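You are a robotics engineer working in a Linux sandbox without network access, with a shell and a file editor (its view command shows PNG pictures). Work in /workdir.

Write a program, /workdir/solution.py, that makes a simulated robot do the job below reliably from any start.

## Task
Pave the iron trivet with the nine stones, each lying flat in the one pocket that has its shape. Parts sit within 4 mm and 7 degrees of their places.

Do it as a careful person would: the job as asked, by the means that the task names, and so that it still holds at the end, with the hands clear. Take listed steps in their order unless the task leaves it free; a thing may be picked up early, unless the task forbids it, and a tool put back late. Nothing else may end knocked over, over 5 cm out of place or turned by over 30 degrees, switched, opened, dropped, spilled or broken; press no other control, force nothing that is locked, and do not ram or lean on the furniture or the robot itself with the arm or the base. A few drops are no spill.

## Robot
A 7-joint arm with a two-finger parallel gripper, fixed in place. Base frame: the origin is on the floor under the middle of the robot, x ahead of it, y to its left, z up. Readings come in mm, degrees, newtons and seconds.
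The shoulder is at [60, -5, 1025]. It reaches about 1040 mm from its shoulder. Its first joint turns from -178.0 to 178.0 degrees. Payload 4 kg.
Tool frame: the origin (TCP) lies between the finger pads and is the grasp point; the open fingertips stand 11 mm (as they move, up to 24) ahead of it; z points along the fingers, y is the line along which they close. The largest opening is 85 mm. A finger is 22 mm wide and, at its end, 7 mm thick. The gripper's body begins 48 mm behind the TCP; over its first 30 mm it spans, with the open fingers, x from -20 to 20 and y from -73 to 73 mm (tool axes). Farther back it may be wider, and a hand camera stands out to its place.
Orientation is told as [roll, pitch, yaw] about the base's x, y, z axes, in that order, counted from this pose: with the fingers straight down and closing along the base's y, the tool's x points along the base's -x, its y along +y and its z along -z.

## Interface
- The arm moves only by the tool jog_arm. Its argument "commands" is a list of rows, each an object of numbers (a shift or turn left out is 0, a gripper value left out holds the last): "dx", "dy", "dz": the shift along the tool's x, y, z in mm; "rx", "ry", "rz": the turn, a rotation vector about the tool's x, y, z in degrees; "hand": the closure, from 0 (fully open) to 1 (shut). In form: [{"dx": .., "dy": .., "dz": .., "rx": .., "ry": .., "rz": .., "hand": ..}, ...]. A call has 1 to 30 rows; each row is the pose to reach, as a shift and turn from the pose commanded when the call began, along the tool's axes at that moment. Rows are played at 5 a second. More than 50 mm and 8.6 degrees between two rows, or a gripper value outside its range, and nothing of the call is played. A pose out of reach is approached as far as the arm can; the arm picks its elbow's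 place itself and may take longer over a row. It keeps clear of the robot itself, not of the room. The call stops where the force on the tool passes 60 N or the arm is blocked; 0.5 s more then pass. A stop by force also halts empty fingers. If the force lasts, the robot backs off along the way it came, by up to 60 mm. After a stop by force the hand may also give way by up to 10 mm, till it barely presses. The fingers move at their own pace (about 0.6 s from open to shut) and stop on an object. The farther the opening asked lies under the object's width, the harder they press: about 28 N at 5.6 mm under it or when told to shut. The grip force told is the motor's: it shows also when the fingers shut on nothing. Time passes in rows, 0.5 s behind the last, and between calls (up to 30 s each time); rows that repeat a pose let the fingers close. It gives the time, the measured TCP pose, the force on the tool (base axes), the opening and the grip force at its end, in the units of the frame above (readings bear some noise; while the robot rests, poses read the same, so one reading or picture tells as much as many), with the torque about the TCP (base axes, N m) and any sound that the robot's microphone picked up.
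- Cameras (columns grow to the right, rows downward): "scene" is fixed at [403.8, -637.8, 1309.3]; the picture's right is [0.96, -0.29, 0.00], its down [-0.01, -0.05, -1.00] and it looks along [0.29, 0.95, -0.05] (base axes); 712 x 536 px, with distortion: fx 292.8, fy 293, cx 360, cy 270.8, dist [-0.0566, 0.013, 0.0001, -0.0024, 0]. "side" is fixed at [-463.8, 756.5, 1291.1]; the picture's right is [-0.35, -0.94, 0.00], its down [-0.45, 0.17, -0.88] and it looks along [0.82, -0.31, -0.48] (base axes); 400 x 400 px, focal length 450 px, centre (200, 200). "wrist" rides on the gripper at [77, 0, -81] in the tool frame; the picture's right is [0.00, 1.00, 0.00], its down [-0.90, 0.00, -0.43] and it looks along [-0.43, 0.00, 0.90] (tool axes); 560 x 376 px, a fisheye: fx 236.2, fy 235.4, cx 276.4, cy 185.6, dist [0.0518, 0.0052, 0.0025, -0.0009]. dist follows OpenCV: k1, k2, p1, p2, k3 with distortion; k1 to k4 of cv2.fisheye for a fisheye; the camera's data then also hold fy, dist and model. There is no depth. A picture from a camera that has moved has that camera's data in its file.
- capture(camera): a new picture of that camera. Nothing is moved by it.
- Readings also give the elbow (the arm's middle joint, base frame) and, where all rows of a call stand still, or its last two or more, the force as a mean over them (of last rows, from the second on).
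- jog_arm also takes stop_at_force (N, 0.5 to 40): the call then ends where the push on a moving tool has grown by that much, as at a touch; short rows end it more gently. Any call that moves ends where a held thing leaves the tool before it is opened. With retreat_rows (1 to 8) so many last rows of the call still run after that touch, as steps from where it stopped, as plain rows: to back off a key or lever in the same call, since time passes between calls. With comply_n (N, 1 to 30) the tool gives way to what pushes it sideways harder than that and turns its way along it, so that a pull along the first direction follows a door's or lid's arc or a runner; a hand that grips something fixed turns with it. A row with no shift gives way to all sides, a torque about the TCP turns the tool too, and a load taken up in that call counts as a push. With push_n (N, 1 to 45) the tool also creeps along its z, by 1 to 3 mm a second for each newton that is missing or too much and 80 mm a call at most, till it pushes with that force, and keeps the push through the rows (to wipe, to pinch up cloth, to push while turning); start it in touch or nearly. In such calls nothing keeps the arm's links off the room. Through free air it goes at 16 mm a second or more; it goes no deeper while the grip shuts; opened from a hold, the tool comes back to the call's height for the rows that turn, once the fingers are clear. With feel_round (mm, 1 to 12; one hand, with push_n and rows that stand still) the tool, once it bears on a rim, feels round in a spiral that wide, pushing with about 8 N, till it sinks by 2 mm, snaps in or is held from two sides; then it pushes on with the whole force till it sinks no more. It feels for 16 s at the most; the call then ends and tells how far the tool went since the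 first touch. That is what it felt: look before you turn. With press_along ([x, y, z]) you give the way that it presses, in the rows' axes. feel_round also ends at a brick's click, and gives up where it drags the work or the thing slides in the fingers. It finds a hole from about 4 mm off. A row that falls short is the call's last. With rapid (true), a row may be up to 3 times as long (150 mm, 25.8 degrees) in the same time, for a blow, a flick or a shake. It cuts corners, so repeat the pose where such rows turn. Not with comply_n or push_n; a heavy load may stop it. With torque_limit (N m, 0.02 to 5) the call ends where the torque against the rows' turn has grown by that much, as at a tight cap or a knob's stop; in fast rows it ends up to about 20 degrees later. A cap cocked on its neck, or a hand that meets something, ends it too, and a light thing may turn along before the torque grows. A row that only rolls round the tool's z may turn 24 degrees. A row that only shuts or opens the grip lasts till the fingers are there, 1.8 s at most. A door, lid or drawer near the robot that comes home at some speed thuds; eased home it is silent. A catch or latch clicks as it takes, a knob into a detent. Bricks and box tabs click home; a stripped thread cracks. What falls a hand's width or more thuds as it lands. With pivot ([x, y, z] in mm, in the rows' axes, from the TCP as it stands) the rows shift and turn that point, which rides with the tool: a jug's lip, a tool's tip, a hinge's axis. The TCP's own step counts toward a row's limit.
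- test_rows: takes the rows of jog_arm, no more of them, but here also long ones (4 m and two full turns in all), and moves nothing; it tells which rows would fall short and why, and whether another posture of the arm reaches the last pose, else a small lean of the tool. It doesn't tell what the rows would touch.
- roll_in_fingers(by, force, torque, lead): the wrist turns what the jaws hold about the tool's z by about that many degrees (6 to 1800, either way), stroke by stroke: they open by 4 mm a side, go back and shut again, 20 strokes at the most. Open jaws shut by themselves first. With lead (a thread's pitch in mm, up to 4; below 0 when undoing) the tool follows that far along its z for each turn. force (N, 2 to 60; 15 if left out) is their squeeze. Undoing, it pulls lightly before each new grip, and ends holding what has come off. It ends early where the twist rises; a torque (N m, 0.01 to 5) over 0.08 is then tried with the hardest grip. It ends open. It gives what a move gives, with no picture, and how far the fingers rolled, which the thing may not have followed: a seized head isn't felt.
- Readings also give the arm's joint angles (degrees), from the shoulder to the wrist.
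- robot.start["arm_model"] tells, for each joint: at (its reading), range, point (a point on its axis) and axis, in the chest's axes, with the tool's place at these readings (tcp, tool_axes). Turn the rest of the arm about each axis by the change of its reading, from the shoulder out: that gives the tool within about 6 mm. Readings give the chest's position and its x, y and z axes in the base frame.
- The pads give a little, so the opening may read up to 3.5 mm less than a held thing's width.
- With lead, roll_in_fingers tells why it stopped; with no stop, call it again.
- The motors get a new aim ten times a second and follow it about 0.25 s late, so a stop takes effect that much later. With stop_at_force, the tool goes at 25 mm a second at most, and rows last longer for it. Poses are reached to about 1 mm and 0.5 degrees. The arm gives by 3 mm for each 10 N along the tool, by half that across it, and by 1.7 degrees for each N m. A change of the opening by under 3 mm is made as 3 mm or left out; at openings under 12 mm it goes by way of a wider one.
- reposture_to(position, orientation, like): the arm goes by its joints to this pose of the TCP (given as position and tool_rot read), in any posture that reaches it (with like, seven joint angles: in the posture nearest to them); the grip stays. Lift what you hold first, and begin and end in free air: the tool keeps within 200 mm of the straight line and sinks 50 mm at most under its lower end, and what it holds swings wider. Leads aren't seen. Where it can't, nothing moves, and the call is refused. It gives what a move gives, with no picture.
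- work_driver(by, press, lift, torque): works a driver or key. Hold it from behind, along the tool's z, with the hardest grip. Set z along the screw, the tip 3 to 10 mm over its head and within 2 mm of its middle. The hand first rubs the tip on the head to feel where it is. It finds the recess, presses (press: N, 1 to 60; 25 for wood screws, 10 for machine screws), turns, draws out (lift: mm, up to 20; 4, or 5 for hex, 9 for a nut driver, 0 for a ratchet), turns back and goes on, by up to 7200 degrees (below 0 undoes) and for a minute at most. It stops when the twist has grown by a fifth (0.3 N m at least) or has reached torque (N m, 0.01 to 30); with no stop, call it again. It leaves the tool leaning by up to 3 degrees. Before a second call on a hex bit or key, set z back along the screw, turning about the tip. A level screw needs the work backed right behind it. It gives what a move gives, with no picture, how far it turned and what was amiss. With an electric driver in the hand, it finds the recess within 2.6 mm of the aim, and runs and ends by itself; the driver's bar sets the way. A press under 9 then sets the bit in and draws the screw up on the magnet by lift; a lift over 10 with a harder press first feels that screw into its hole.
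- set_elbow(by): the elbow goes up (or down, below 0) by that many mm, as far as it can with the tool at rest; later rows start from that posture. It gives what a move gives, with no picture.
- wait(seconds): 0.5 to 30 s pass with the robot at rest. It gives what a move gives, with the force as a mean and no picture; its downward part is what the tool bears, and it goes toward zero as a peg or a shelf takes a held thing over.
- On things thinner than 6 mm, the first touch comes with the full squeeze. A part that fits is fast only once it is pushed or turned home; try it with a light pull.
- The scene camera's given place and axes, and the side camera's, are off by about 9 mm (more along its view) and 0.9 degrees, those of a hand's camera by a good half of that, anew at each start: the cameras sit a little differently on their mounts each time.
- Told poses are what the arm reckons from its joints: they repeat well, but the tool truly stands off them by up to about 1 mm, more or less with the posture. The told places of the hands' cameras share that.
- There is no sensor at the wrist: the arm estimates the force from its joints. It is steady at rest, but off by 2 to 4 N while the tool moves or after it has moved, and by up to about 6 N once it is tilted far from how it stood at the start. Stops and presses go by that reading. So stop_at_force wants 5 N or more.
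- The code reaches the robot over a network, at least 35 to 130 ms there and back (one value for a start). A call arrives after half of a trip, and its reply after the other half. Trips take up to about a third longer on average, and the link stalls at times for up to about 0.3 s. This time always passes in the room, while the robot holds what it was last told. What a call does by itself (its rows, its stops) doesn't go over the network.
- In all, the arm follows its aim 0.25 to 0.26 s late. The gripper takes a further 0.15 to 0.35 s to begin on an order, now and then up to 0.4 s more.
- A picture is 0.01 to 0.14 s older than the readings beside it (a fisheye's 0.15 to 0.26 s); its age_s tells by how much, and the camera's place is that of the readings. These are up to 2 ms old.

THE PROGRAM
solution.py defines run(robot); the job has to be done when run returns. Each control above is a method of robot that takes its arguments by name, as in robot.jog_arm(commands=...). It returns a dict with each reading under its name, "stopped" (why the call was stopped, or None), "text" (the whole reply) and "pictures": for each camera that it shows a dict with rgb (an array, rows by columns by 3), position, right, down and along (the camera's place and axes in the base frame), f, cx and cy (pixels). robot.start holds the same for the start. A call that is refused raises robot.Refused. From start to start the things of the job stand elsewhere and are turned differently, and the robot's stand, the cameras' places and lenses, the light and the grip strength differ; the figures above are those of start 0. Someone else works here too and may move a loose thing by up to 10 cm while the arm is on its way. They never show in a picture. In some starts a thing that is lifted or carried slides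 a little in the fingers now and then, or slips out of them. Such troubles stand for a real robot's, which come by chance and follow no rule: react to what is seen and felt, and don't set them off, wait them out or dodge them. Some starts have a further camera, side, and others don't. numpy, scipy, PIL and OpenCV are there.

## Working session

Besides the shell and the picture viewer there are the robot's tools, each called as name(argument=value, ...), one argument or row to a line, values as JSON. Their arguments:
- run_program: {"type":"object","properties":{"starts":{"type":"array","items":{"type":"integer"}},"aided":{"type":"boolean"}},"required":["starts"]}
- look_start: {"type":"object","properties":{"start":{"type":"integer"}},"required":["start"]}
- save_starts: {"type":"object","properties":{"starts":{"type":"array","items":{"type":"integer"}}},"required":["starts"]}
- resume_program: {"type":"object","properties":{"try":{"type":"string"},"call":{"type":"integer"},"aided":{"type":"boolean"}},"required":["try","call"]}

Start 0 reads:
clock: 0.0
position: [427.9, 169.4, 1108.3]
tool_rot: [0.1, -0.1, 0.0]
contact_force: [0.0, 0.0, 0.0]
ft_torque: [0.0, 0.0, 0.0]
opening: 85.3
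grip_force: 0.1
joint angles: [1.4, 14.9, -31.3, 80.0, 7.7, 87.1, 147.8]
elbow: [165.0, -3.8, 1431.9]
chest position: [-0.2, 0.0, 1024.9]
chest axes: [[1.0, 0.0, 0.0], [0.0, 1.0, 0.0], [0.0, 0.0, 1.0]]
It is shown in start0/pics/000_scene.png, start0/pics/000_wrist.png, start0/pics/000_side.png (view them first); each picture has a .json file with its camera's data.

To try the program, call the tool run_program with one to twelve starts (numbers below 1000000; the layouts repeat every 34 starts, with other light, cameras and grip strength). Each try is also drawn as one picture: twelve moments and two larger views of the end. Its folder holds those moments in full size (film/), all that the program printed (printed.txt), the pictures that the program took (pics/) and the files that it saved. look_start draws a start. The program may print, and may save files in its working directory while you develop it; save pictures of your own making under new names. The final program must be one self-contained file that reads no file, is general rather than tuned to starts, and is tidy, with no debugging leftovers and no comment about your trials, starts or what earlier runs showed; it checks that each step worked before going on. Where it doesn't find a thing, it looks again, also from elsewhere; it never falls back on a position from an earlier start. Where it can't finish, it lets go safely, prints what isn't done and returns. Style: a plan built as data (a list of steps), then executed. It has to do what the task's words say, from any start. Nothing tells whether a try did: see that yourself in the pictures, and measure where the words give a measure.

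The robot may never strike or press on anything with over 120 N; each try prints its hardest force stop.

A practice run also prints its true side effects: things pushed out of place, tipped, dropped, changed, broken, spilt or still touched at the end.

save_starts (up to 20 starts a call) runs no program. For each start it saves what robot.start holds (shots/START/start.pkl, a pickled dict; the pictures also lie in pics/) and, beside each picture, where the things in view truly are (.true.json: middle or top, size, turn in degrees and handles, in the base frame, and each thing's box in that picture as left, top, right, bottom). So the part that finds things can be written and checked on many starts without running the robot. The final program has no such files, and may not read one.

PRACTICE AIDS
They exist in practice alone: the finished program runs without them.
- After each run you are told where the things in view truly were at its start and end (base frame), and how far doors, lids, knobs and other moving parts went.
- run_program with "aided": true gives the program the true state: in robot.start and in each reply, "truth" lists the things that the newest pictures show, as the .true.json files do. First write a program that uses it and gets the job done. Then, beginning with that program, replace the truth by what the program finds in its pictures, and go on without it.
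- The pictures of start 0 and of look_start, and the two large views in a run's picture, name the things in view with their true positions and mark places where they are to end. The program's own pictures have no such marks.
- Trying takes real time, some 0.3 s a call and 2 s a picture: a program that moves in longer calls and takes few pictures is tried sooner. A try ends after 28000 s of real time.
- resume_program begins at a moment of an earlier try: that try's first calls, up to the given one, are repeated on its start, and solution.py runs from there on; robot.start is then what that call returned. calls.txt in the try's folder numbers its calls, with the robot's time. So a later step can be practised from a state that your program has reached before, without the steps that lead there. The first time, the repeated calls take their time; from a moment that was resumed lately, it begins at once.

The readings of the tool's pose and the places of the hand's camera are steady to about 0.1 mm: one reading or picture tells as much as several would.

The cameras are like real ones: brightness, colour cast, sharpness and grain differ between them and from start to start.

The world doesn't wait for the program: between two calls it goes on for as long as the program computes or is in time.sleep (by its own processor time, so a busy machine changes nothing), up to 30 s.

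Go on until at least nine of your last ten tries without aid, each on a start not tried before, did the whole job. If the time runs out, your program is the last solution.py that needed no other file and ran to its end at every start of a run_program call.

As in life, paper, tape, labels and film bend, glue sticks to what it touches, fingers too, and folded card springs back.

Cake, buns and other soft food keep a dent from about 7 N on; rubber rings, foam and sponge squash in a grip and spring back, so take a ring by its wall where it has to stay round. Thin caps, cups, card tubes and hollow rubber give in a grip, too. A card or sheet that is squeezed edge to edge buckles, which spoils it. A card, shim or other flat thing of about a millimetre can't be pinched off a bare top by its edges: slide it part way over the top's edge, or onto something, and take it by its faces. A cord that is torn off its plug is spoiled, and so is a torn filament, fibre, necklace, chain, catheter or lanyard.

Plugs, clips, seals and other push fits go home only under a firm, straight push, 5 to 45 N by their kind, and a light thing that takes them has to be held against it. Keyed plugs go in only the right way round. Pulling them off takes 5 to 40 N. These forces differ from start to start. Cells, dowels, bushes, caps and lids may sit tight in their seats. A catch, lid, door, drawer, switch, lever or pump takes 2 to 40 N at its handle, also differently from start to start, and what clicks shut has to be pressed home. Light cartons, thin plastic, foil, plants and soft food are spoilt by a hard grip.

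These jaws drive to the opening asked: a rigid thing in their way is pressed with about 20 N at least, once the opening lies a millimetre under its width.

```bash
cd /workdir; ls -laR . | head -50; cat start0/pics/*.json; nproc; free -g; python3 -c "import cv2, numpy, scipy; print(cv2.__version__, numpy.__version__, scipy.__version__)"
```

```text
.:
total 16
drwxr-xr-x  4 agent agent 4096 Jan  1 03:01 .
drwxr-xr-x 22 root  root  4096 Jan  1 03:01 ..
drwxr-xr-x  2 agent agent 4096 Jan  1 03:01 pics
drwxr-xr-x  3 agent agent 4096 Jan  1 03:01 start0

./pics:
total 8
drwxr-xr-x 2 agent agent 4096 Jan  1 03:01 .
drwxr-xr-x 4 agent agent 4096 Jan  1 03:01 ..

./start0:
total 12
drwxr-xr-x 3 agent agent 4096 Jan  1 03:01 .
drwxr-xr-x 4 agent agent 4096 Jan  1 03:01 ..
drwxr-xr-x 2 agent agent 4096 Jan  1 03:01 pics

./start0/pics:
total 1164
drwxr-xr-x 2 agent agent   4096 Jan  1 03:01 .
drwxr-xr-x 3 agent agent   4096 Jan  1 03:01 ..
-rw-r--r-- 1 agent agent    273 Jan  1  1970 000_scene.json
-rw-r--r-- 1 agent agent 539522 Jan  1  1970 000_scene.png
-rw-r--r-- 1 agent agent    197 Jan  1  1970 000_side.json
-rw-r--r-- 1 agent agent 272730 Jan  1  1970 000_side.png
-rw-r--r-- 1 agent agent    269 Jan  1  1970 000_wrist.json
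-rw-r--r-- 1 agent agent 353716 Jan  1  1970 000_wrist.png
{"position": [403.8, -637.8, 1309.3], "right": [0.9562, -0.2928, 0.0], "down": [-0.0147, -0.048, -0.9987], "along": [0.2924, 0.955, -0.0502], "f": 292.8, "cx": 360.0, "cy": 270.8, "fy": 293.0, "dist": [-0.0566, 0.013, 0.0001, -0.0024, 0], "model": "radial", "age_s": 0.033}{"position": [-463.8, 756.5, 1291.1], "right": [-0.3535, -0.9354, 0.0], "down": [-0.4511, 0.1705, -0.876], "along": [0.8194, -0.3097, -0.4823], "f": 449.9, "cx": 200.0, "cy": 200.0, "age_s": 0.051}{"position": [350.8, 169.3, 1189.3], "right": [-0.0014, 1.0, 0.0015], "down": [0.9018, 0.0006, 0.4322], "along": [0.4322, 0.0019, -0.9018], "f": 236.2, "cx": 276.4, "cy": 185.6, "fy": 235.4, "dist": [0.0518, 0.0052, 0.0025, -0.0009], "model": "fisheye", "age_s": 0.191}2
               total        used        free      shared  buff/cache   available
Mem:               3           0           3           0           0           3
Swap:              0           0           0
4.12.0 2.3.5 1.16.1
```

View /workdir/start0/pics/000_scene.png

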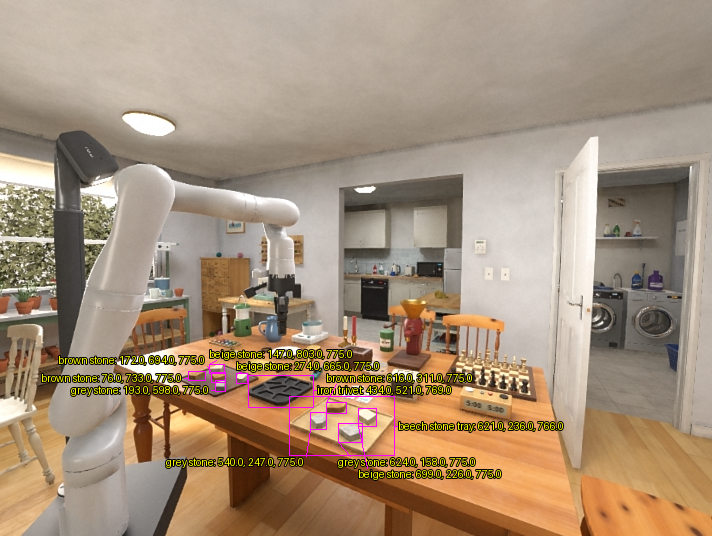

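View /workdir/start0/pics/000_wrist.png

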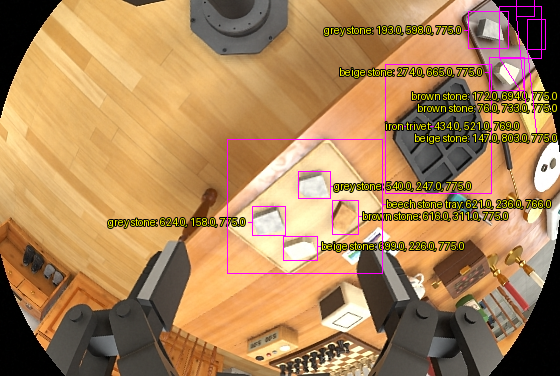

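View /workdir/start0/pics/000_side.png

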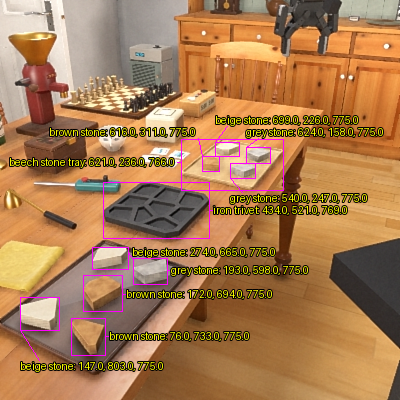

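save_starts(
  starts=[0,1,2,3,4,5,6,7,8,9,10,11,12,13,14,15,16,17,18,19],
)

```text
shots/0: start.pkl, pics/000_scene.true.json, pics/000_wrist.true.json, pics/000_side.true.json
shots/1: start.pkl, pics/000_scene.true.json, pics/000_wrist.true.json, pics/000_side.true.json
shots/2: start.pkl, pics/000_scene.true.json, pics/000_wrist.true.json, pics/000_side.true.json
shots/3: start.pkl, pics/000_scene.true.json, pics/000_wrist.true.json, pics/000_side.true.json
shots/4: start.pkl, pics/000_scene.true.json, pics/000_wrist.true.json, pics/000_side.true.json
shots/5: start.pkl, pics/000_scene.true.json, pics/000_wrist.true.json, pics/000_side.true.json
shots/6: start.pkl, pics/000_scene.true.json, pics/000_wrist.true.json, pics/000_side.true.json
shots/7: start.pkl, pics/000_scene.true.json, pics/000_wrist.true.json, pics/000_side.true.json
shots/8: start.pkl, pics/000_scene.true.json, pics/000_wrist.true.json, pics/000_side.true.json
shots/9: start.pkl, pics/000_scene.true.json, pics/000_wrist.true.json, pics/000_side.true.json
shots/10: start.pkl, pics/000_scene.true.json, pics/000_wrist.true.json, pics/000_side.true.json
shots/11: start.pkl, pics/000_scene.true.json, pics/000_wrist.true.json, pics/000_side.true.json
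shots/12: start.pkl, pics/000_scene.true.json, pics/000_wrist.true.json, pics/000_side.true.json
shots/13: start.pkl, pics/000_scene.true.json, pics/000_wrist.true.json, pics/000_side.true.json
shots/14: start.pkl, pics/000_scene.true.json, pics/000_wrist.true.json, pics/000_side.true.json
shots/15: start.pkl, pics/000_scene.true.json, pics/000_wrist.true.json, pics/000_side.true.json
shots/16: start.pkl, pics/000_scene.true.json, pics/000_wrist.true.json, pics/000_side.true.json
shots/17: start.pkl, pics/000_scene.true.json, pics/000_wrist.true.json, pics/000_side.true.json
shots/18: start.pkl, pics/000_scene.true.json, pics/000_wrist.true.json, pics/000_side.true.json
shots/19: start.pkl, pics/000_scene.true.json, pics/000_wrist.true.json, pics/000_side.true.json
```

```bash
cd /workdir; ls shots/0 shots/0/pics; cat shots/0/pics/000_scene.true.json; echo; python3 -c "
import pickle
d=pickle.load(open('shots/0/start.pkl','rb'))
for k,v in d.items():
    if k=='pictures':
        for c,p in v.items(): print(c,{a:(b if a!='rgb' else b.shape) for a,b in p.items()})
    else: print(k,':',v)
"
```

```text
shots/0:
pics
start.pkl

shots/0/pics:
000_scene.json
000_scene.png
000_scene.true.json
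000_side.json
000_side.png
000_side.true.json
000_wrist.json
000_wrist.png
000_wrist.true.json
{"time_s": 0.0, "things": [{"name": "iron trivet", "centre": [434.0, 521.0, 769.0], "size": [198.0, 198.0, 18.0], "yaw": -46.0, "tilt": 0, "foot_top_z": [760.0, 778.0], "box": [248, 375, 313, 407]}, {"name": "beige stone", "centre": [274.0, 665.0, 775.0], "size": [42.0, 69.0, 20.0], "yaw": -3.0, "tilt": 0, "foot_top_z": [765.0, 785.0], "box": [236, 373, 247, 383]}, {"name": "grey stone", "centre": [193.0, 598.0, 775.0], "size": [67.0, 37.0, 20.0], "yaw": 96.0, "tilt": 0, "foot_top_z": [765.0, 785.0], "box": [215, 380, 225, 391]}, {"name": "brown stone", "centre": [172.0, 694.0, 775.0], "size": [61.0, 56.0, 20.0], "yaw": 104.0, "tilt": 0, "foot_top_z": [765.0, 785.0], "box": [211, 372, 225, 382]}, {"name": "brown stone", "centre": [76.0, 733.0, 775.0], "size": [65.0, 50.0, 20.0], "yaw": -5.0, "tilt": 0, "foot_top_z": [765.0, 785.0], "box": [188, 371, 205, 380]}, {"name": "beige stone", "centre": [147.0, 803.0, 775.0], "size": [57.0, 60.0, 20.0], "yaw": -4.0, "tilt": 0, "foot_top_z": [765.0, 785.0], "box": [209, 364, 224, 373]}, {"name": "grey stone", "centre": [624.0, 158.0, 775.0], "size": [59.0, 53.0, 20.0], "yaw": -77.0, "tilt": 0, "foot_top_z": [765.0, 785.0], "box": [338, 423, 362, 442]}, {"name": "grey stone", "centre": [540.0, 247.0, 775.0], "size": [48.0, 62.0, 20.0], "yaw": 179.0, "tilt": 0, "foot_top_z": [765.0, 785.0], "box": [310, 412, 326, 429]}, {"name": "brown stone", "centre": [616.0, 311.0, 775.0], "size": [56.0, 53.0, 20.0], "yaw": 54.0, "tilt": 0, "foot_top_z": [765.0, 785.0], "box": [326, 402, 346, 413]}, {"name": "beige stone", "centre": [699.0, 226.0, 775.0], "size": [61.0, 45.0, 20.0], "yaw": 114.0, "tilt": 0, "foot_top_z": [765.0, 785.0], "box": [358, 408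, 376, 426]}, {"name": "beech stone tray", "centre": [621.0, 236.0, 766.0], "size": [280.0, 210.0, 12.0], "yaw": -46.0, "tilt": 0, "foot_top_z": [760.0, 772.0], "box": [289, 396, 394, 455]}]}
stopped : None
text : clock: 0.0
position: [427.9, 169.4, 1108.3]
tool_rot: [0.1, -0.1, 0.0]
contact_force: [0.0, 0.0, 0.0]
ft_torque: [0.0, 0.0, 0.0]
opening: 85.3
grip_force: 0.1
joint angles: [1.4, 14.9, -31.3, 80.0, 7.7, 87.1, 147.8]
elbow: [165.0, -3.8, 1431.9]
chest position: [-0.2, 0.0, 1024.9]
chest axes: [[1.0, 0.0, 0.0], [0.0, 1.0, 0.0], [0.0, 0.0, 1.0]]
clock : 0.0
position : [427.9, 169.4, 1108.3]
tool_rot : [0.1, -0.1, 0.0]
contact_force : [0.0, 0.0, 0.0]
ft_torque : [0.0, 0.0, 0.0]
opening : 85.3
grip_force : 0.1
joint angles : [1.4, 14.9, -31.3, 80.0, 7.7, 87.1, 147.8]
elbow : [165.0, -3.8, 1431.9]
chest position : [-0.2, 0.0, 1024.9]
chest axes : [[1.0, 0.0, 0.0], [0.0, 1.0, 0.0], [0.0, 0.0, 1.0]]
scene {'position': array([ 403.8, -637.8, 1309.3]), 'right': array([ 0.9562, -0.2928,  0.    ]), 'down': array([-0.0147, -0.048 , -0.9987]), 'along': array([ 0.2924,  0.955 , -0.0502]), 'f': 292.8, 'cx': 360.0, 'cy': 270.8, 'fy': 293.0, 'dist': array([-0.0566,  0.013 ,  0.0001, -0.0024,  0.    ]), 'model': 'radial', 'age_s': 0.033, 'rgb': (536, 712, 3)}
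wrist {'position': array([ 350.8,  169.3, 1189.3]), 'right': array([-0.0014,  1.    ,  0.0015]), 'down': array([9.018e-01, 6.000e-04, 4.322e-01]), 'along': array([ 0.4322,  0.0019, -0.9018]), 'f': 236.2, 'cx': 276.4, 'cy': 185.6, 'fy': 235.4, 'dist': array([ 0.0518,  0.0052,  0.0025, -0.0009]), 'model': 'fisheye', 'age_s': 0.191, 'rgb': (376, 560, 3)}
side {'position': array([-463.8,  756.5, 1291.1]), 'right': array([-0.3535, -0.9354,  0.    ]), 'down': array([-0.4511,  0.1705, -0.876 ]), 'along': array([ 0.8194, -0.3097, -0.4823]), 'f': 449.9, 'cx': 200.0, 'cy': 200.0, 'age_s': 0.051, 'rgb': (400, 400, 3)}
arm_model : {'at': [1.42, 14.92, -31.25, 79.97, 7.68, 87.12, 147.83], 'range': [[-175.0, 175.0], [-126.0, 126.0], [-175.0, 175.0], [2.0, 145.0], [-175.0, 175.0], [-117.0, 117.0], [-175.0, 175.0]], 'point': [[60.0, 0.0, -128.4], [60.1, -5.4, 0.0], [114.4, -10.4, 203.3], [165.3, -3.7, 407.4], [338.2, 112.5, 398.2], [427.6, 169.0, 393.1], [427.8, 169.4, 225.6]], 'axis': [[0.0, 0.0, 1.0], [-0.0247, 0.9997, 0.0], [-0.2574, -0.0064, -0.9663], [-0.5222, 0.8423, 0.1336], [-0.8454, -0.5319, 0.0484], [-0.5325, 0.8464, 0.0001], [-0.0015, -0.0011, 1.0]], 'slides': [False, False, False, False, False, False, False], 'tcp': [428.0, 169.5, 83.6], 'tool_axes': [[-1.0, -0.0002, -0.0015], [-0.0002, 1.0, 0.0011], [0.0015, 0.0011, -1.0]]}
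```

save_starts(
  starts=[20,21,22,23],
)

```text
shots/20: start.pkl, pics/000_scene.true.json, pics/000_wrist.true.json, pics/000_side.true.json
shots/21: start.pkl, pics/000_scene.true.json, pics/000_wrist.true.json, pics/000_side.true.json
shots/22: start.pkl, pics/000_scene.true.json, pics/000_wrist.true.json, pics/000_side.true.json
shots/23: start.pkl, pics/000_scene.true.json, pics/000_wrist.true.json, pics/000_side.true.json
```

```bash
cd /workdir; cat > /tmp/summ.py <<'E'
import pickle, json, glob, numpy as np
for s in range(24):
    d=pickle.load(open(f'shots/{s}/start.pkl','rb'))
    th={}
    for f in glob.glob(f'shots/{s}/pics/*.true.json'):
        for t in json.load(open(f))['things']:
            th[(t['name'],tuple(t['centre']))]=t
    print(s,d['position'],d['tool_rot'],list(d['pictures']), d['chest position'], d['joint angles'], np.round(d['pictures']['scene']['position']))
    for k,t in th.items():
        if 'stone' not in t['name'] or 'tray' in t['name']: print('    ',t['name'],t['centre'],t['size'],t['yaw'],t['foot_top_z'])
    st=[t for t in th.values() if t['name'].endswith('stone')]
    print('    ',len(st),[(t['name'][:-6],[int(x) for x in t['centre']],[int(x) for x in t['size']]) for t in st])
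E
python3 /tmp/summ.py
```

```text
0 [427.9, 169.4, 1108.3] [0.1, -0.1, 0.0] ['scene', 'wrist', 'side'] [-0.2, 0.0, 1024.9] [1.4, 14.9, -31.3, 80.0, 7.7, 87.1, 147.8] [ 404. -638. 1309.]
     iron trivet [434.0, 521.0, 769.0] [198.0, 198.0, 18.0] -46.0 [760.0, 778.0]
     beech stone tray [621.0, 236.0, 766.0] [280.0, 210.0, 12.0] -46.0 [760.0, 772.0]
     9 [('beige', [274, 665, 775], [42, 69, 20]), ('grey', [193, 598, 775], [67, 37, 20]), ('brown', [172, 694, 775], [61, 56, 20]), ('brown', [76, 733, 775], [65, 50, 20]), ('beige', [147, 803, 775], [57, 60, 20]), ('grey', [624, 158, 775], [59, 53, 20]), ('grey', [540, 247, 775], [48, 62, 20]), ('brown', [616, 311, 775], [56, 53, 20]), ('beige', [699, 226, 775], [61, 45, 20])]
1 [441.9, 126.3, 1083.0] [0.0, 0.0, 0.0] ['scene', 'wrist', 'side'] [0.0, -0.1, 1024.7] [-25.8, 24.2, -66.5, 83.9, 22.2, 86.2, 139.7] [  54.  645. 1459.]
     iron trivet [459.0, 464.0, 769.0] [198.0, 198.0, 18.0] 36.0 [760.0, 778.0]
     beech stone tray [613.0, 226.0, 766.0] [280.0, 210.0, 12.0] -46.0 [760.0, 772.0]
     9 [('beige', [311, 645, 775], [42, 69, 20]), ('grey', [233, 574, 775], [67, 37, 20]), ('brown', [207, 670, 775], [61, 56, 20]), ('brown', [110, 704, 775], [65, 50, 20]), ('beige', [178, 777, 775], [57, 60, 20]), ('grey', [616, 148, 775], [59, 53, 20]), ('grey', [532, 237, 775], [48, 62, 20]), ('brown', [608, 301, 775], [56, 53, 20]), ('beige', [691, 217, 775], [61, 45, 20])]
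2 [229.1, 375.4, 1035.1] [0.1, -0.1, 0.0] ['scene', 'wrist', 'side'] [-0.1, 0.1, 1025.0] [64.1, 15.0, -1.9, 91.0, 0.5, 73.8, 113.9] [ 398.  644. 1299.]
     iron trivet [392.0, 316.0, 769.0] [198.0, 198.0, 18.0] 41.0 [760.0, 778.0]
     walnut stone tray [221.0, 519.0, 766.0] [280.0, 210.0, 12.0] -47.0 [760.0, 772.0]Traceback (most recent call last):
  File "/tmp/summ.py", line 10, in <module>
    if 'stone' not in t['name'] or 'tray' in t['name']: print('    ',t['name'],t['centre'],t['size'],t['yaw'],t['foot_top_z'])
                                                                                           ~^^^^^^^^
KeyError: 'size'
```

```bash
cd /workdir; mkdir -p /tmp/v; cat > /tmp/mont.py <<'E'
import pickle, cv2, numpy as np
for cam,sz,nx,per in (('wrist',(560,376),3,12),('scene',(712,536),3,12)):
  for b in range(2):
    ims=[]
    for s in range(b*per,b*per+per):
        d=pickle.load(open(f'shots/{s}/start.pkl','rb'))
        im=cv2.resize(d['pictures'][cam]['rgb'][:,:,::-1],sz).copy()
        cv2.putText(im,str(s),(10,30),0,1,(0,255,0),2)
        ims.append(im)
    cv2.imwrite(f'/tmp/v/{cam}{b}.jpg',np.vstack([np.hstack(ims[i:i+nx]) for i in range(0,per,nx)]))
E
python3 /tmp/mont.py
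```

```text
(no output)
```

View /tmp/v/wrist0.jpg

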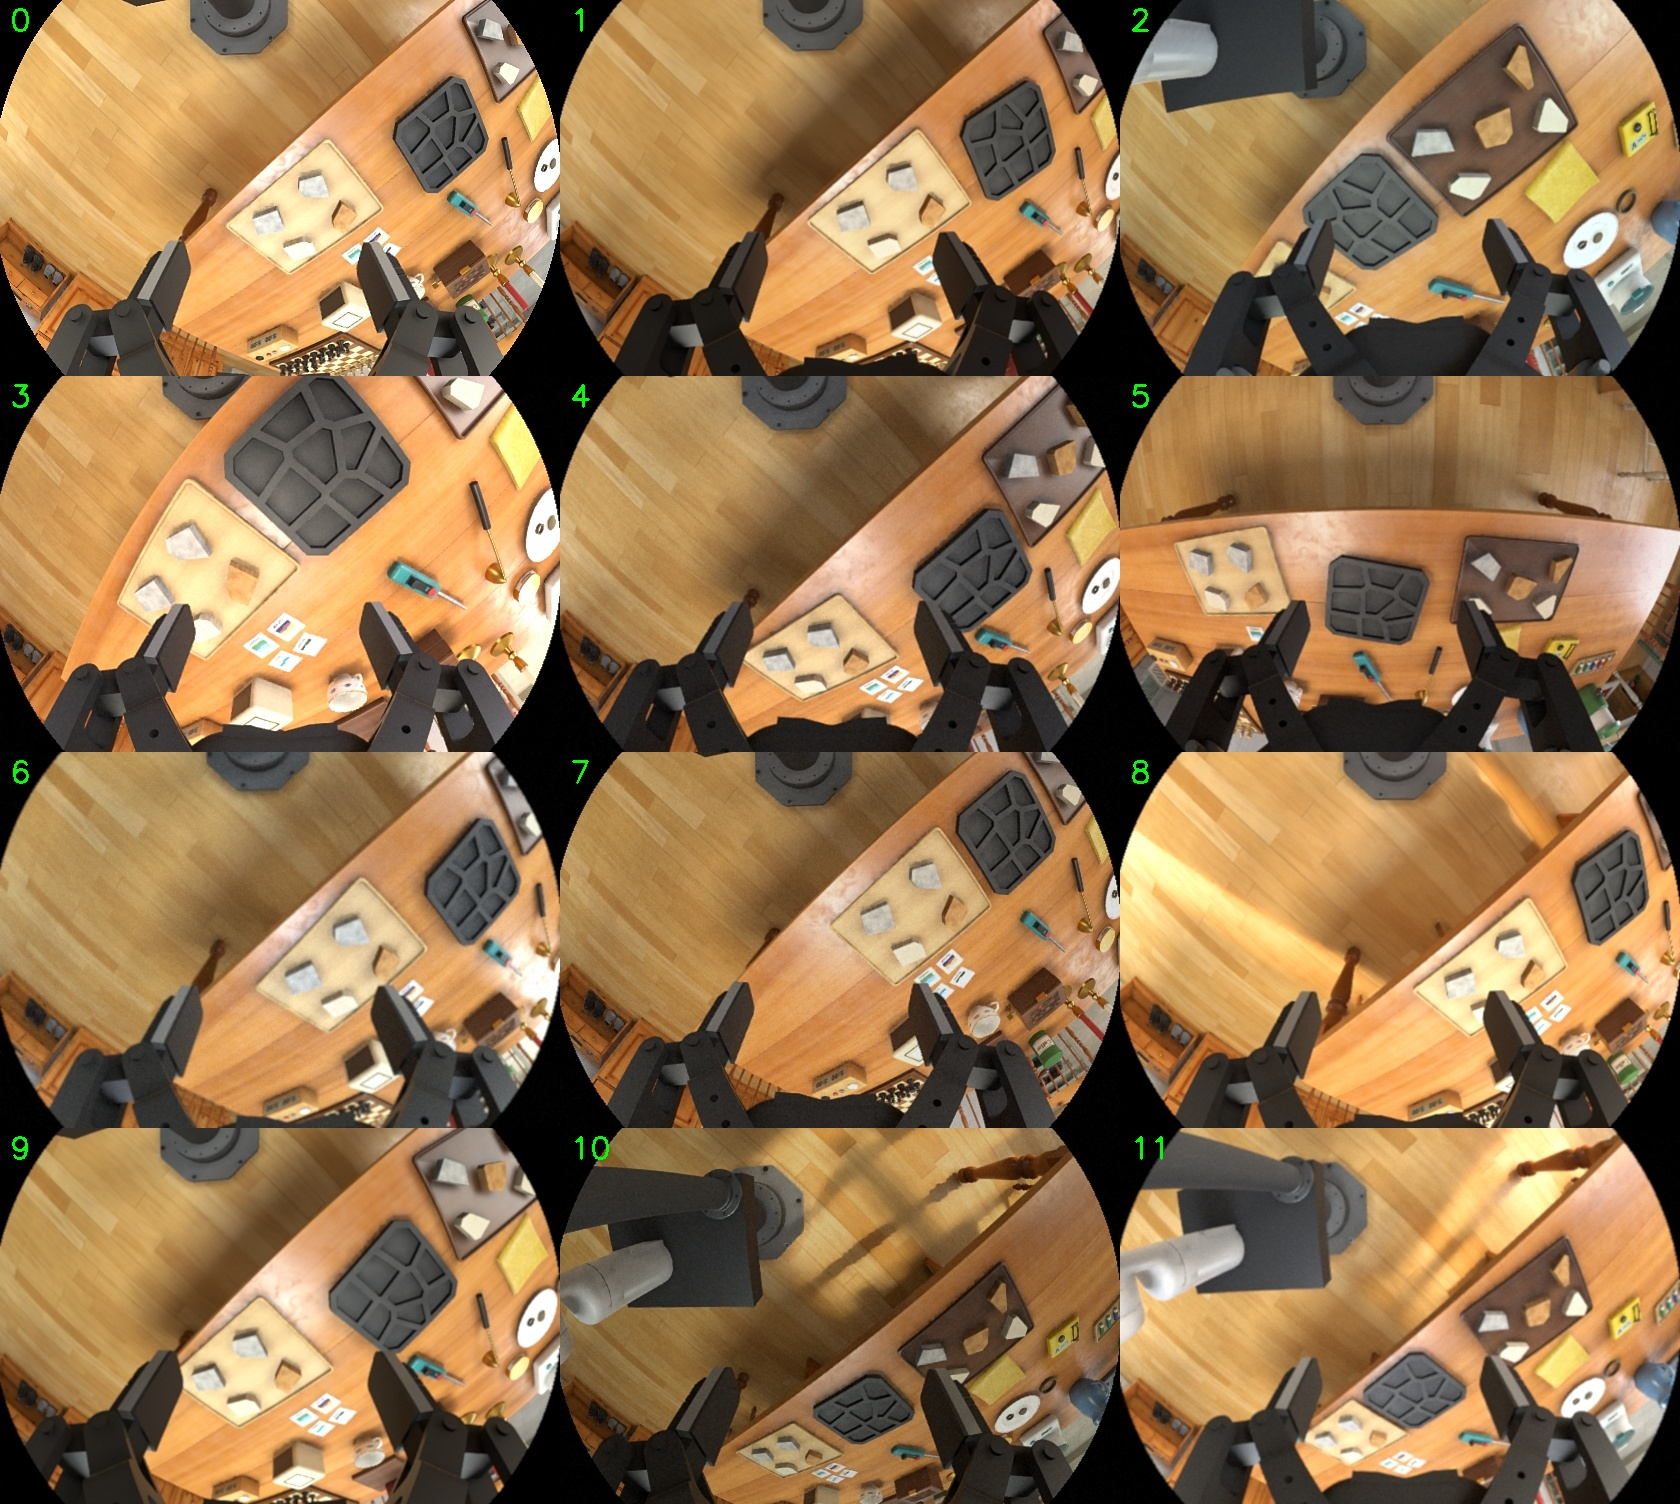

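```bash
cd /workdir; cat > /tmp/summ.py <<'E'
import pickle, json, glob, numpy as np
for s in range(24):
    d=pickle.load(open(f'shots/{s}/start.pkl','rb'))
    th={}
    for f in glob.glob(f'shots/{s}/pics/*.true.json'):
        for t in json.load(open(f))['things']:
            th[(t['name'],tuple(t.get('centre',t.get('top',[]))))]=t
    w=d['pictures']['wrist']
    print(s,d['position'],d['tool_rot'],list(d['pictures']), d['chest position'][2], 'f',w['f'],w['cx'],w['cy'],np.round(w['position']-d['position'],1),np.round(w['along'],2))
    out=[]
    for k,t in th.items():
        if not t['name'].endswith('stone'): out.append(f"{t['name']} {[int(x) for x in k[1]]} {t.get('yaw')}")
    print('    ',out)
    st=[t for t in th.values() if t['name'].endswith('stone')]
    print('    ',len(st),sorted([tuple(int(x) for x in t['size']) for t in st])==[(42,69,20),(48,62,20),(56,53,20),(57,60,20),(59,53,20),(61,45,20),(61,56,20),(65,50,20),(67,37,20)], 'r',[int(np.hypot(*t['centre'][:2])) for t in st])
E
python3 /tmp/summ.py; grep -h -o '{"name": "[^"]*", "top[^}]*}' shots/2/pics/*.true.json | head
```

```text
0 [427.9, 169.4, 1108.3] [0.1, -0.1, 0.0] ['scene', 'wrist', 'side'] 1024.9 f 236.2 276.4 185.6 [-77.1  -0.1  81. ] [ 0.43  0.   -0.9 ]
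     ['iron trivet [434, 521, 769] -46.0', 'beech stone tray [621, 236, 766] -46.0']
     9 True r [719, 628, 714, 736, 816, 643, 593, 690, 734]
1 [441.9, 126.3, 1083.0] [0.0, 0.0, 0.0] ['scene', 'wrist', 'side'] 1024.7 f 236.2 276.4 185.6 [-76.8   0.5  81.2] [ 0.43  0.   -0.9 ]
     ['iron trivet [459, 464, 769] 36.0', 'beech stone tray [613, 226, 766] -46.0']
     9 True r [716, 619, 701, 712, 797, 633, 582, 678, 724]
2 [229.1, 375.4, 1035.1] [0.1, -0.1, 0.0] ['scene', 'wrist', 'side'] 1025.0 f 236.2 276.4 185.6 [-76.7  -0.5  80.8] [ 0.43  0.   -0.9 ]
     ['iron trivet [392, 316, 769] 41.0', 'walnut stone tray [221, 519, 766] -47.0', 'yellow duster [326, 693, 763] None', 'lighter safety catch [589, 484, 789] None']
     9 True r [584, 484, 558, 563, 650, 635, 553, 638, 711]
3 [479.5, 254.6, 1004.1] [0.0, 0.0, 0.0] ['scene', 'wrist', 'side'] 1024.8 f 236.2 276.4 185.6 [-77.1  -0.2  81.5] [ 0.43  0.   -0.9 ]
     ['iron trivet [417, 316, 769] -45.0', 'beech stone tray [601, 125, 766] -41.0', 'sunset slide [689, 272, 761] -38.0', 'lighter safety catch [589, 484, 789] None', 'meadow slide [735, 226, 761] -45.0', 'long candle lighter [616, 543, 772] -25.0', 'snow slide [735, 318, 761] -24.0']
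     9 True r [601, 501, 577, 581, 668, 612, 534, 621, 691]
4 [418.9, 172.8, 1015.7] [0.0, 0.0, 0.0] ['scene', 'wrist', 'side'] 1025.0 f 236.2 276.4 185.6 [-76.9   0.3  81. ] [ 0.43 -0.   -0.9 ]
     ['iron trivet [536, 428, 769] -44.0', 'beech stone tray [728, 133, 766] -52.0']
     9 True r [674, 570, 636, 625, 718, 725, 665, 759, 812]
5 [458.1, 42.8, 1077.6] [0.0, -0.1, 0.0] ['scene', 'wrist', 'side'] 1024.6 f 236.2 276.4 185.6 [-77.2   0.2  81.1] [ 0.43  0.   -0.9 ]
     ['iron trivet [666, 7, 769] -102.0', 'walnut stone tray [625, 317, 766] -93.0']
     9 True r [709, 614, 696, 709, 792, 682, 611, 701, 764]
6 [492.7, 94.8, 1054.8] [0.0, 0.1, 0.0] ['scene', 'wrist', 'side'] 1024.7 f 236.2 276.4 185.6 [-76.2  -0.3  81.1] [ 0.43 -0.   -0.9 ]
     ['iron trivet [478, 468, 769] -39.0', 'beech stone tray [655, 213, 766] -39.0']
     9 True r [683, 583, 660, 664, 752, 680, 611, 701, 763]
7 [433.3, 154.2, 1106.5] [0.0, 0.0, 0.0] ['scene', 'wrist', 'side'] 1024.8 f 236.2 276.4 185.6 [-77.2  -0.1  81. ] [ 0.43  0.   -0.9 ]
     ['iron trivet [327, 499, 769] -45.0', 'beech stone tray [506, 312, 766] -45.0']
     9 True r [688, 595, 680, 700, 780, 562, 531, 630, 658]
8 [459.8, 7.0, 1059.2] [0.0, 0.0, -0.1] ['scene', 'wrist', 'side'] 1024.9 f 236.2 276.4 185.6 [-77.3   0.1  80.8] [ 0.43  0.   -0.9 ]
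     ['iron trivet [444, 452, 769] -54.0', 'beech stone tray [645, 207, 766] -46.0']
     9 True r [701, 602, 679, 685, 772, 660, 604, 698, 749]
9 [425.6, 301.5, 1058.9] [0.0, 0.0, 0.1] ['scene', 'wrist', 'side'] 1024.6 f 236.2 276.4 185.6 [-76.7   0.1  80.9] [ 0.43  0.   -0.9 ]
     ['iron trivet [492, 514, 769] -127.0', 'beech stone tray [670, 244, 766] -47.0']
     9 True r [736, 642, 725, 740, 823, 691, 642, 738, 783]
10 [49.3, 373.3, 1088.0] [0.1, 0.0, 0.0] ['scene', 'wrist', 'side'] 1024.9 f 236.2 276.4 185.6 [-76.9  -0.6  81. ] [ 0.43  0.   -0.9 ]
     ['iron trivet [434, 449, 769] -49.0']
     9 True r [722, 624, 702, 708, 795, 660, 615, 712, 753]
11 [90.1, 365.2, 1101.3] [0.0, 0.0, 0.0] ['scene', 'wrist', 'side'] 1024.8 f 236.2 276.4 185.6 [-77.1  -0.1  81.1] [ 0.43 -0.   -0.9 ]
     ['iron trivet [426, 406, 769] -44.0']
     9 True r [694, 602, 687, 707, 787, 636, 581, 676, 725]
12 [454.9, -67.6, 1051.9] [0.0, 0.0, 0.0] ['scene', 'wrist', 'side'] 1024.8 f 236.2 276.4 185.6 [-76.7   0.1  81.2] [ 0.43  0.   -0.9 ]
     ['iron trivet [475, 325, 769] -36.0', 'beech stone tray [702, 84, 766] -48.0']
     9 True r [629, 524, 583, 564, 659, 702, 628, 716, 782]
13 [353.0, 339.3, 1015.7] [0.1, -0.1, -0.2] ['scene', 'wrist', 'side'] 1024.7 f 236.2 276.4 185.6 [-77.    0.3  81.3] [ 0.43  0.   -0.9 ]
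     ['iron trivet [306, 384, 769] -45.0', 'lighter safety catch [518, 555, 789] None', 'sunset slide [619, 343, 761] -38.0', 'beech stone tray [560, 161, 766] -52.0', 'long candle lighter [545, 613, 772] -25.0', 'lighter button [536, 593, 789] None', 'meadow slide [665, 297, 761] -45.0']
     9 True r [651, 562, 650, 676, 752, 561, 513, 610, 653]
14 [458.4, 3.4, 1030.1] [0.0, 0.0, -0.2] ['scene', 'wrist', 'side'] 1024.7 f 236.2 276.4 185.6 [-77.1   0.   81.1] [ 0.43 -0.   -0.9 ]
     ['iron trivet [427, 360, 769] -33.0', 'beech stone tray [632, 161, 766] -52.0']
     9 True r [626, 529, 609, 622, 705, 632, 580, 676, 723]
15 [150.7, 435.2, 1068.5] [0.1, 0.0, -0.1] ['scene', 'wrist', 'side'] 1024.8 f 236.2 276.4 185.6 [-77.    0.   80.7] [ 0.43  0.   -0.9 ]
     ['iron trivet [365, 377, 769] -40.0', 'walnut stone tray [165, 563, 766] -47.0', 'yellow duster [290, 728, 763] None']
     9 True r [595, 499, 582, 597, 679, 618, 541, 629, 697]
16 [163.6, 393.9, 1086.5] [0.0, 0.0, 0.0] ['scene', 'wrist', 'side'] 1024.9 f 236.2 276.4 185.6 [-76.7   0.2  81.3] [ 0.43 -0.   -0.9 ]
     ['iron trivet [344, 423, 769] -46.0', 'walnut stone tray [126, 599, 766] -49.0']
     9 True r [607, 518, 607, 635, 711, 553, 500, 596, 643]
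17 [464.6, 163.6, 1079.8] [0.0, 0.0, 0.0] ['scene', 'wrist', 'side'] 1024.7 f 236.2 276.4 185.6 [-76.9  -0.4  81.2] [ 0.43 -0.   -0.9 ]
     ['iron trivet [355, 467, 769] -48.0', 'beech stone tray [487, 221, 766] -46.0', 'meadow slide [629, 332, 761] -45.0', 'sunset slide [583, 378, 761] -38.0', 'beach slide [675, 378, 761] -31.0', 'snow slide [629, 424, 761] -24.0']
     9 True r [640, 544, 626, 640, 723, 510, 466, 564, 603]
18 [356.8, 334.9, 1026.9] [0.0, 0.0, -0.2] ['scene', 'wrist', 'side'] 1024.9 f 236.2 276.4 185.6 [-77.2   0.5  81.1] [ 0.43 -0.   -0.9 ]
     ['iron trivet [454, 448, 769] 138.0', 'beech stone tray [653, 216, 766] -41.0', 'walnut stone tray [218, 638, 766] -41.0', 'lighter safety catch [624, 590, 789] None']
     9 True r [695, 595, 669, 669, 758, 676, 611, 703, 761]
19 [467.9, 199.0, 1033.5] [-0.1, 0.1, -0.1] ['scene', 'wrist', 'side'] 1024.8 f 236.2 276.4 185.6 [-76.5   0.6  81. ] [ 0.43 -0.   -0.9 ]
     ['iron trivet [439, 463, 769] -50.0', 'beech stone tray [658, 213, 766] -50.0', 'sunset slide [725, 378, 761] -38.0', 'meadow slide [771, 332, 761] -45.0']
     9 True r [696, 596, 670, 671, 760, 668, 622, 718, 761]
20 [105.6, 447.2, 1032.6] [0.2, -0.2, 0.0] ['scene', 'wrist', 'side'] 1024.8 f 236.2 276.4 185.6 [-77.1  -0.4  81. ] [ 0.43  0.   -0.9 ]
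     ['iron trivet [560, 414, 769] 147.0', 'walnut stone tray [336, 604, 766] -48.0']
     9 True r [718, 616, 685, 680, 772, 752, 690, 782, 839]
21 [456.4, 59.7, 1075.6] [0.1, -0.2, -0.2] ['scene', 'wrist', 'side'] 1024.8 f 236.2 276.4 185.6 [-77.    0.1  80.8] [ 0.43 -0.   -0.9 ]
     ['iron trivet [472, 549, 769] 52.0', 'beech stone tray [647, 270, 766] -42.0']
     9 True r [746, 650, 728, 738, 823, 683, 628, 723, 773]
22 [178.6, 331.1, 1095.4] [0.0, 0.0, 0.0] ['scene', 'wrist', 'side'] 1024.8 f 236.2 276.4 185.6 [-76.7  -0.1  81.1] [ 0.43 -0.   -0.9 ]
     ['iron trivet [359, 414, 769] -40.0', 'walnut stone tray [185, 626, 766] -49.0']
     9 True r [655, 562, 648, 667, 747, 604, 550, 646, 694]
23 [447.5, 10.8, 1058.3] [0.1, -0.1, 0.0] ['scene', 'wrist', 'side'] 1024.7 f 236.2 276.4 185.6 [-77.2   0.   81. ] [ 0.43 -0.   -0.9 ]
     ['iron trivet [459, 395, 769] -45.0', 'beech stone tray [660, 223, 766] -42.0']
     9 True r [679, 577, 647, 643, 734, 683, 621, 714, 769]
```

View /tmp/v/wrist1.jpg

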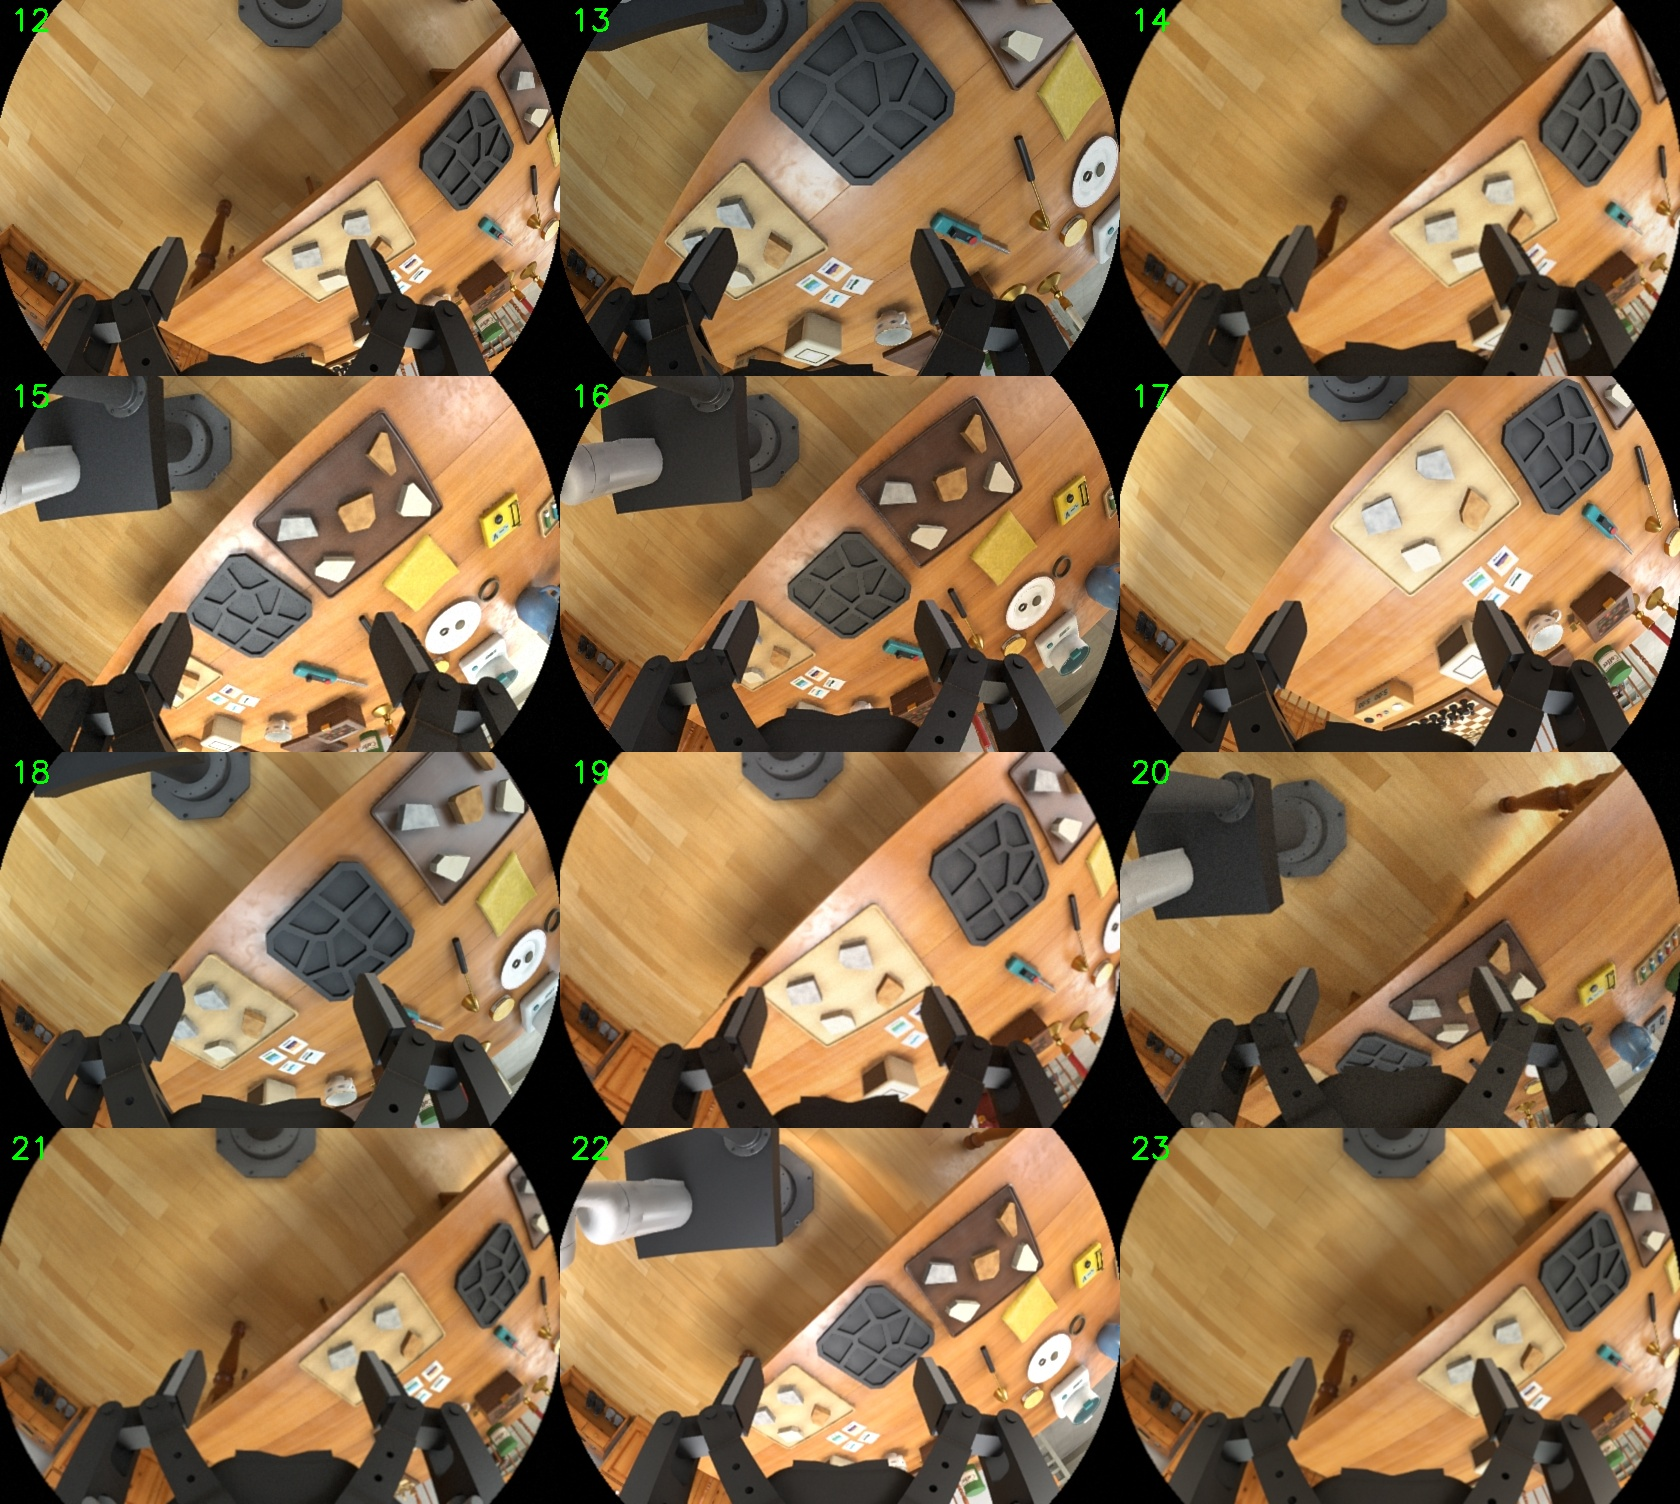

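View /tmp/v/scene0.jpg

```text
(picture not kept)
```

```bash
mkdir -p /workdir/dev; cd /workdir; cat > dev/base.py <<'E'
import numpy as np, pickle, time
from scipy.spatial.transform import Rotation as Rot
R0=np.diag([-1.,1,-1])
def rot_of(rpy): return Rot.from_euler('xyz',rpy,degrees=True).as_matrix()@R0
def Rz(a): return Rot.from_euler('z',a,degrees=True).as_matrix()
class Arm:
    def __init__(s,robot):
        s.r=robot; s.last=robot.start; s.log=[]
        s.p=np.array(s.last['position'],float); s.R=rot_of(s.last['tool_rot']); s.yaw=s.last['tool_rot'][2]
    def row(s,p,R,hand=None):
        d=s.R.T@(p-s.p); rv=Rot.from_matrix(s.R.T@R).as_rotvec(degrees=True)
        r=dict(dx=d[0],dy=d[1],dz=d[2],rx=rv[0],ry=rv[1],rz=rv[2])
        r={k:float(v) for k,v in r.items()}
        if hand is not None: r['hand']=float(hand)
        return r
    def go(s,p,yaw,tilt=0,hand=None,step=35,**kw):
        p=np.array(p,float); t0=getattr(s,'tilt',0)
        n=int(max(1,np.ceil(np.linalg.norm(p-s.p)/step),np.ceil(np.hypot(yaw-s.yaw,tilt-t0)/7.5)))
        ps=[(s.p+(p-s.p)*(i/n),Rz(s.yaw+(yaw-s.yaw)*i/n)@R0@Rot.from_euler('y',t0+(tilt-t0)*i/n,degrees=True).as_matrix()) for i in range(1,n+1)]
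        for i in range(0,n,20):
            ch=ps[i:i+20]
            t=time.time()
            s.last=s.r.jog_arm(commands=[s.row(a,b,hand) for a,b in ch],**kw)
            s.p,s.R=ch[-1]
        s.yaw=yaw; s.tilt=tilt
        L=s.last
        print('go',np.round(p,1),round(yaw,1),tilt,'->',L['position'],L['tool_rot'],L['joint angles'],L['contact_force'],L['opening'],L['stopped'],list(L.get('pictures',{})),round(time.time()-t,2),L['clock'])
        return L
    def look(s,tag):
        t=time.time()
        r=s.r.capture(camera='wrist'); 
        s.log.append((tag,dict(r),s.p.copy(),s.R.copy()))
        print('look',tag,r.get('position'),r.get('tool_rot'),round(time.time()-t,2))
        return r
E
cat dev/base.py > solution.py; cat >> solution.py <<'E'
def run(robot):
    a=Arm(robot)
    T=robot.start['truth']
    tr=[t for t in T if t['name']=='iron trivet'][0]
    c=np.array(tr['centre'])
    def view(c,yaw,h,tilt,tag,back=25):
        R=Rz(yaw)@R0@Rot.from_euler('y',tilt,degrees=True).as_matrix()
        cam=np.array([c[0],c[1],780+h])+Rz(yaw)@np.array([-back,0,0])
        L=a.go(cam-R@np.array([77,0,-81.]),yaw,tilt)
        robot.wait(seconds=0.5)
        return a.look(tag)
    r=view(c,0,260,0,'t')
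    print(r['text']); print(a.last['text'])
    for yaw,h,tilt,back in [(0,200,0,25),(-45,170,22,0),(-90,200,0,25),(-135,170,22,0),(-180,200,0,25),(-225,170,22,0),(-270,200,0,25),(-270,130,0,60),(-180,130,0,60),(-90,130,0,60),(0,130,0,60),(0,130,0,-20),(-90,130,0,-20),(-180,130,0,-20),(-90,200,-20,110)]:
        view(c,yaw,h,tilt,'t',back)
    for t in T:
        if t['name'].endswith('stone'):
            view(np.array(t['centre']),-20,140,0,'s',20)
            view(np.array(t['centre']),-110,140,0,'s',20)
    pickle.dump((robot.start,a.log),open('log.pkl','wb'))
E
```

```text
(no output)
```

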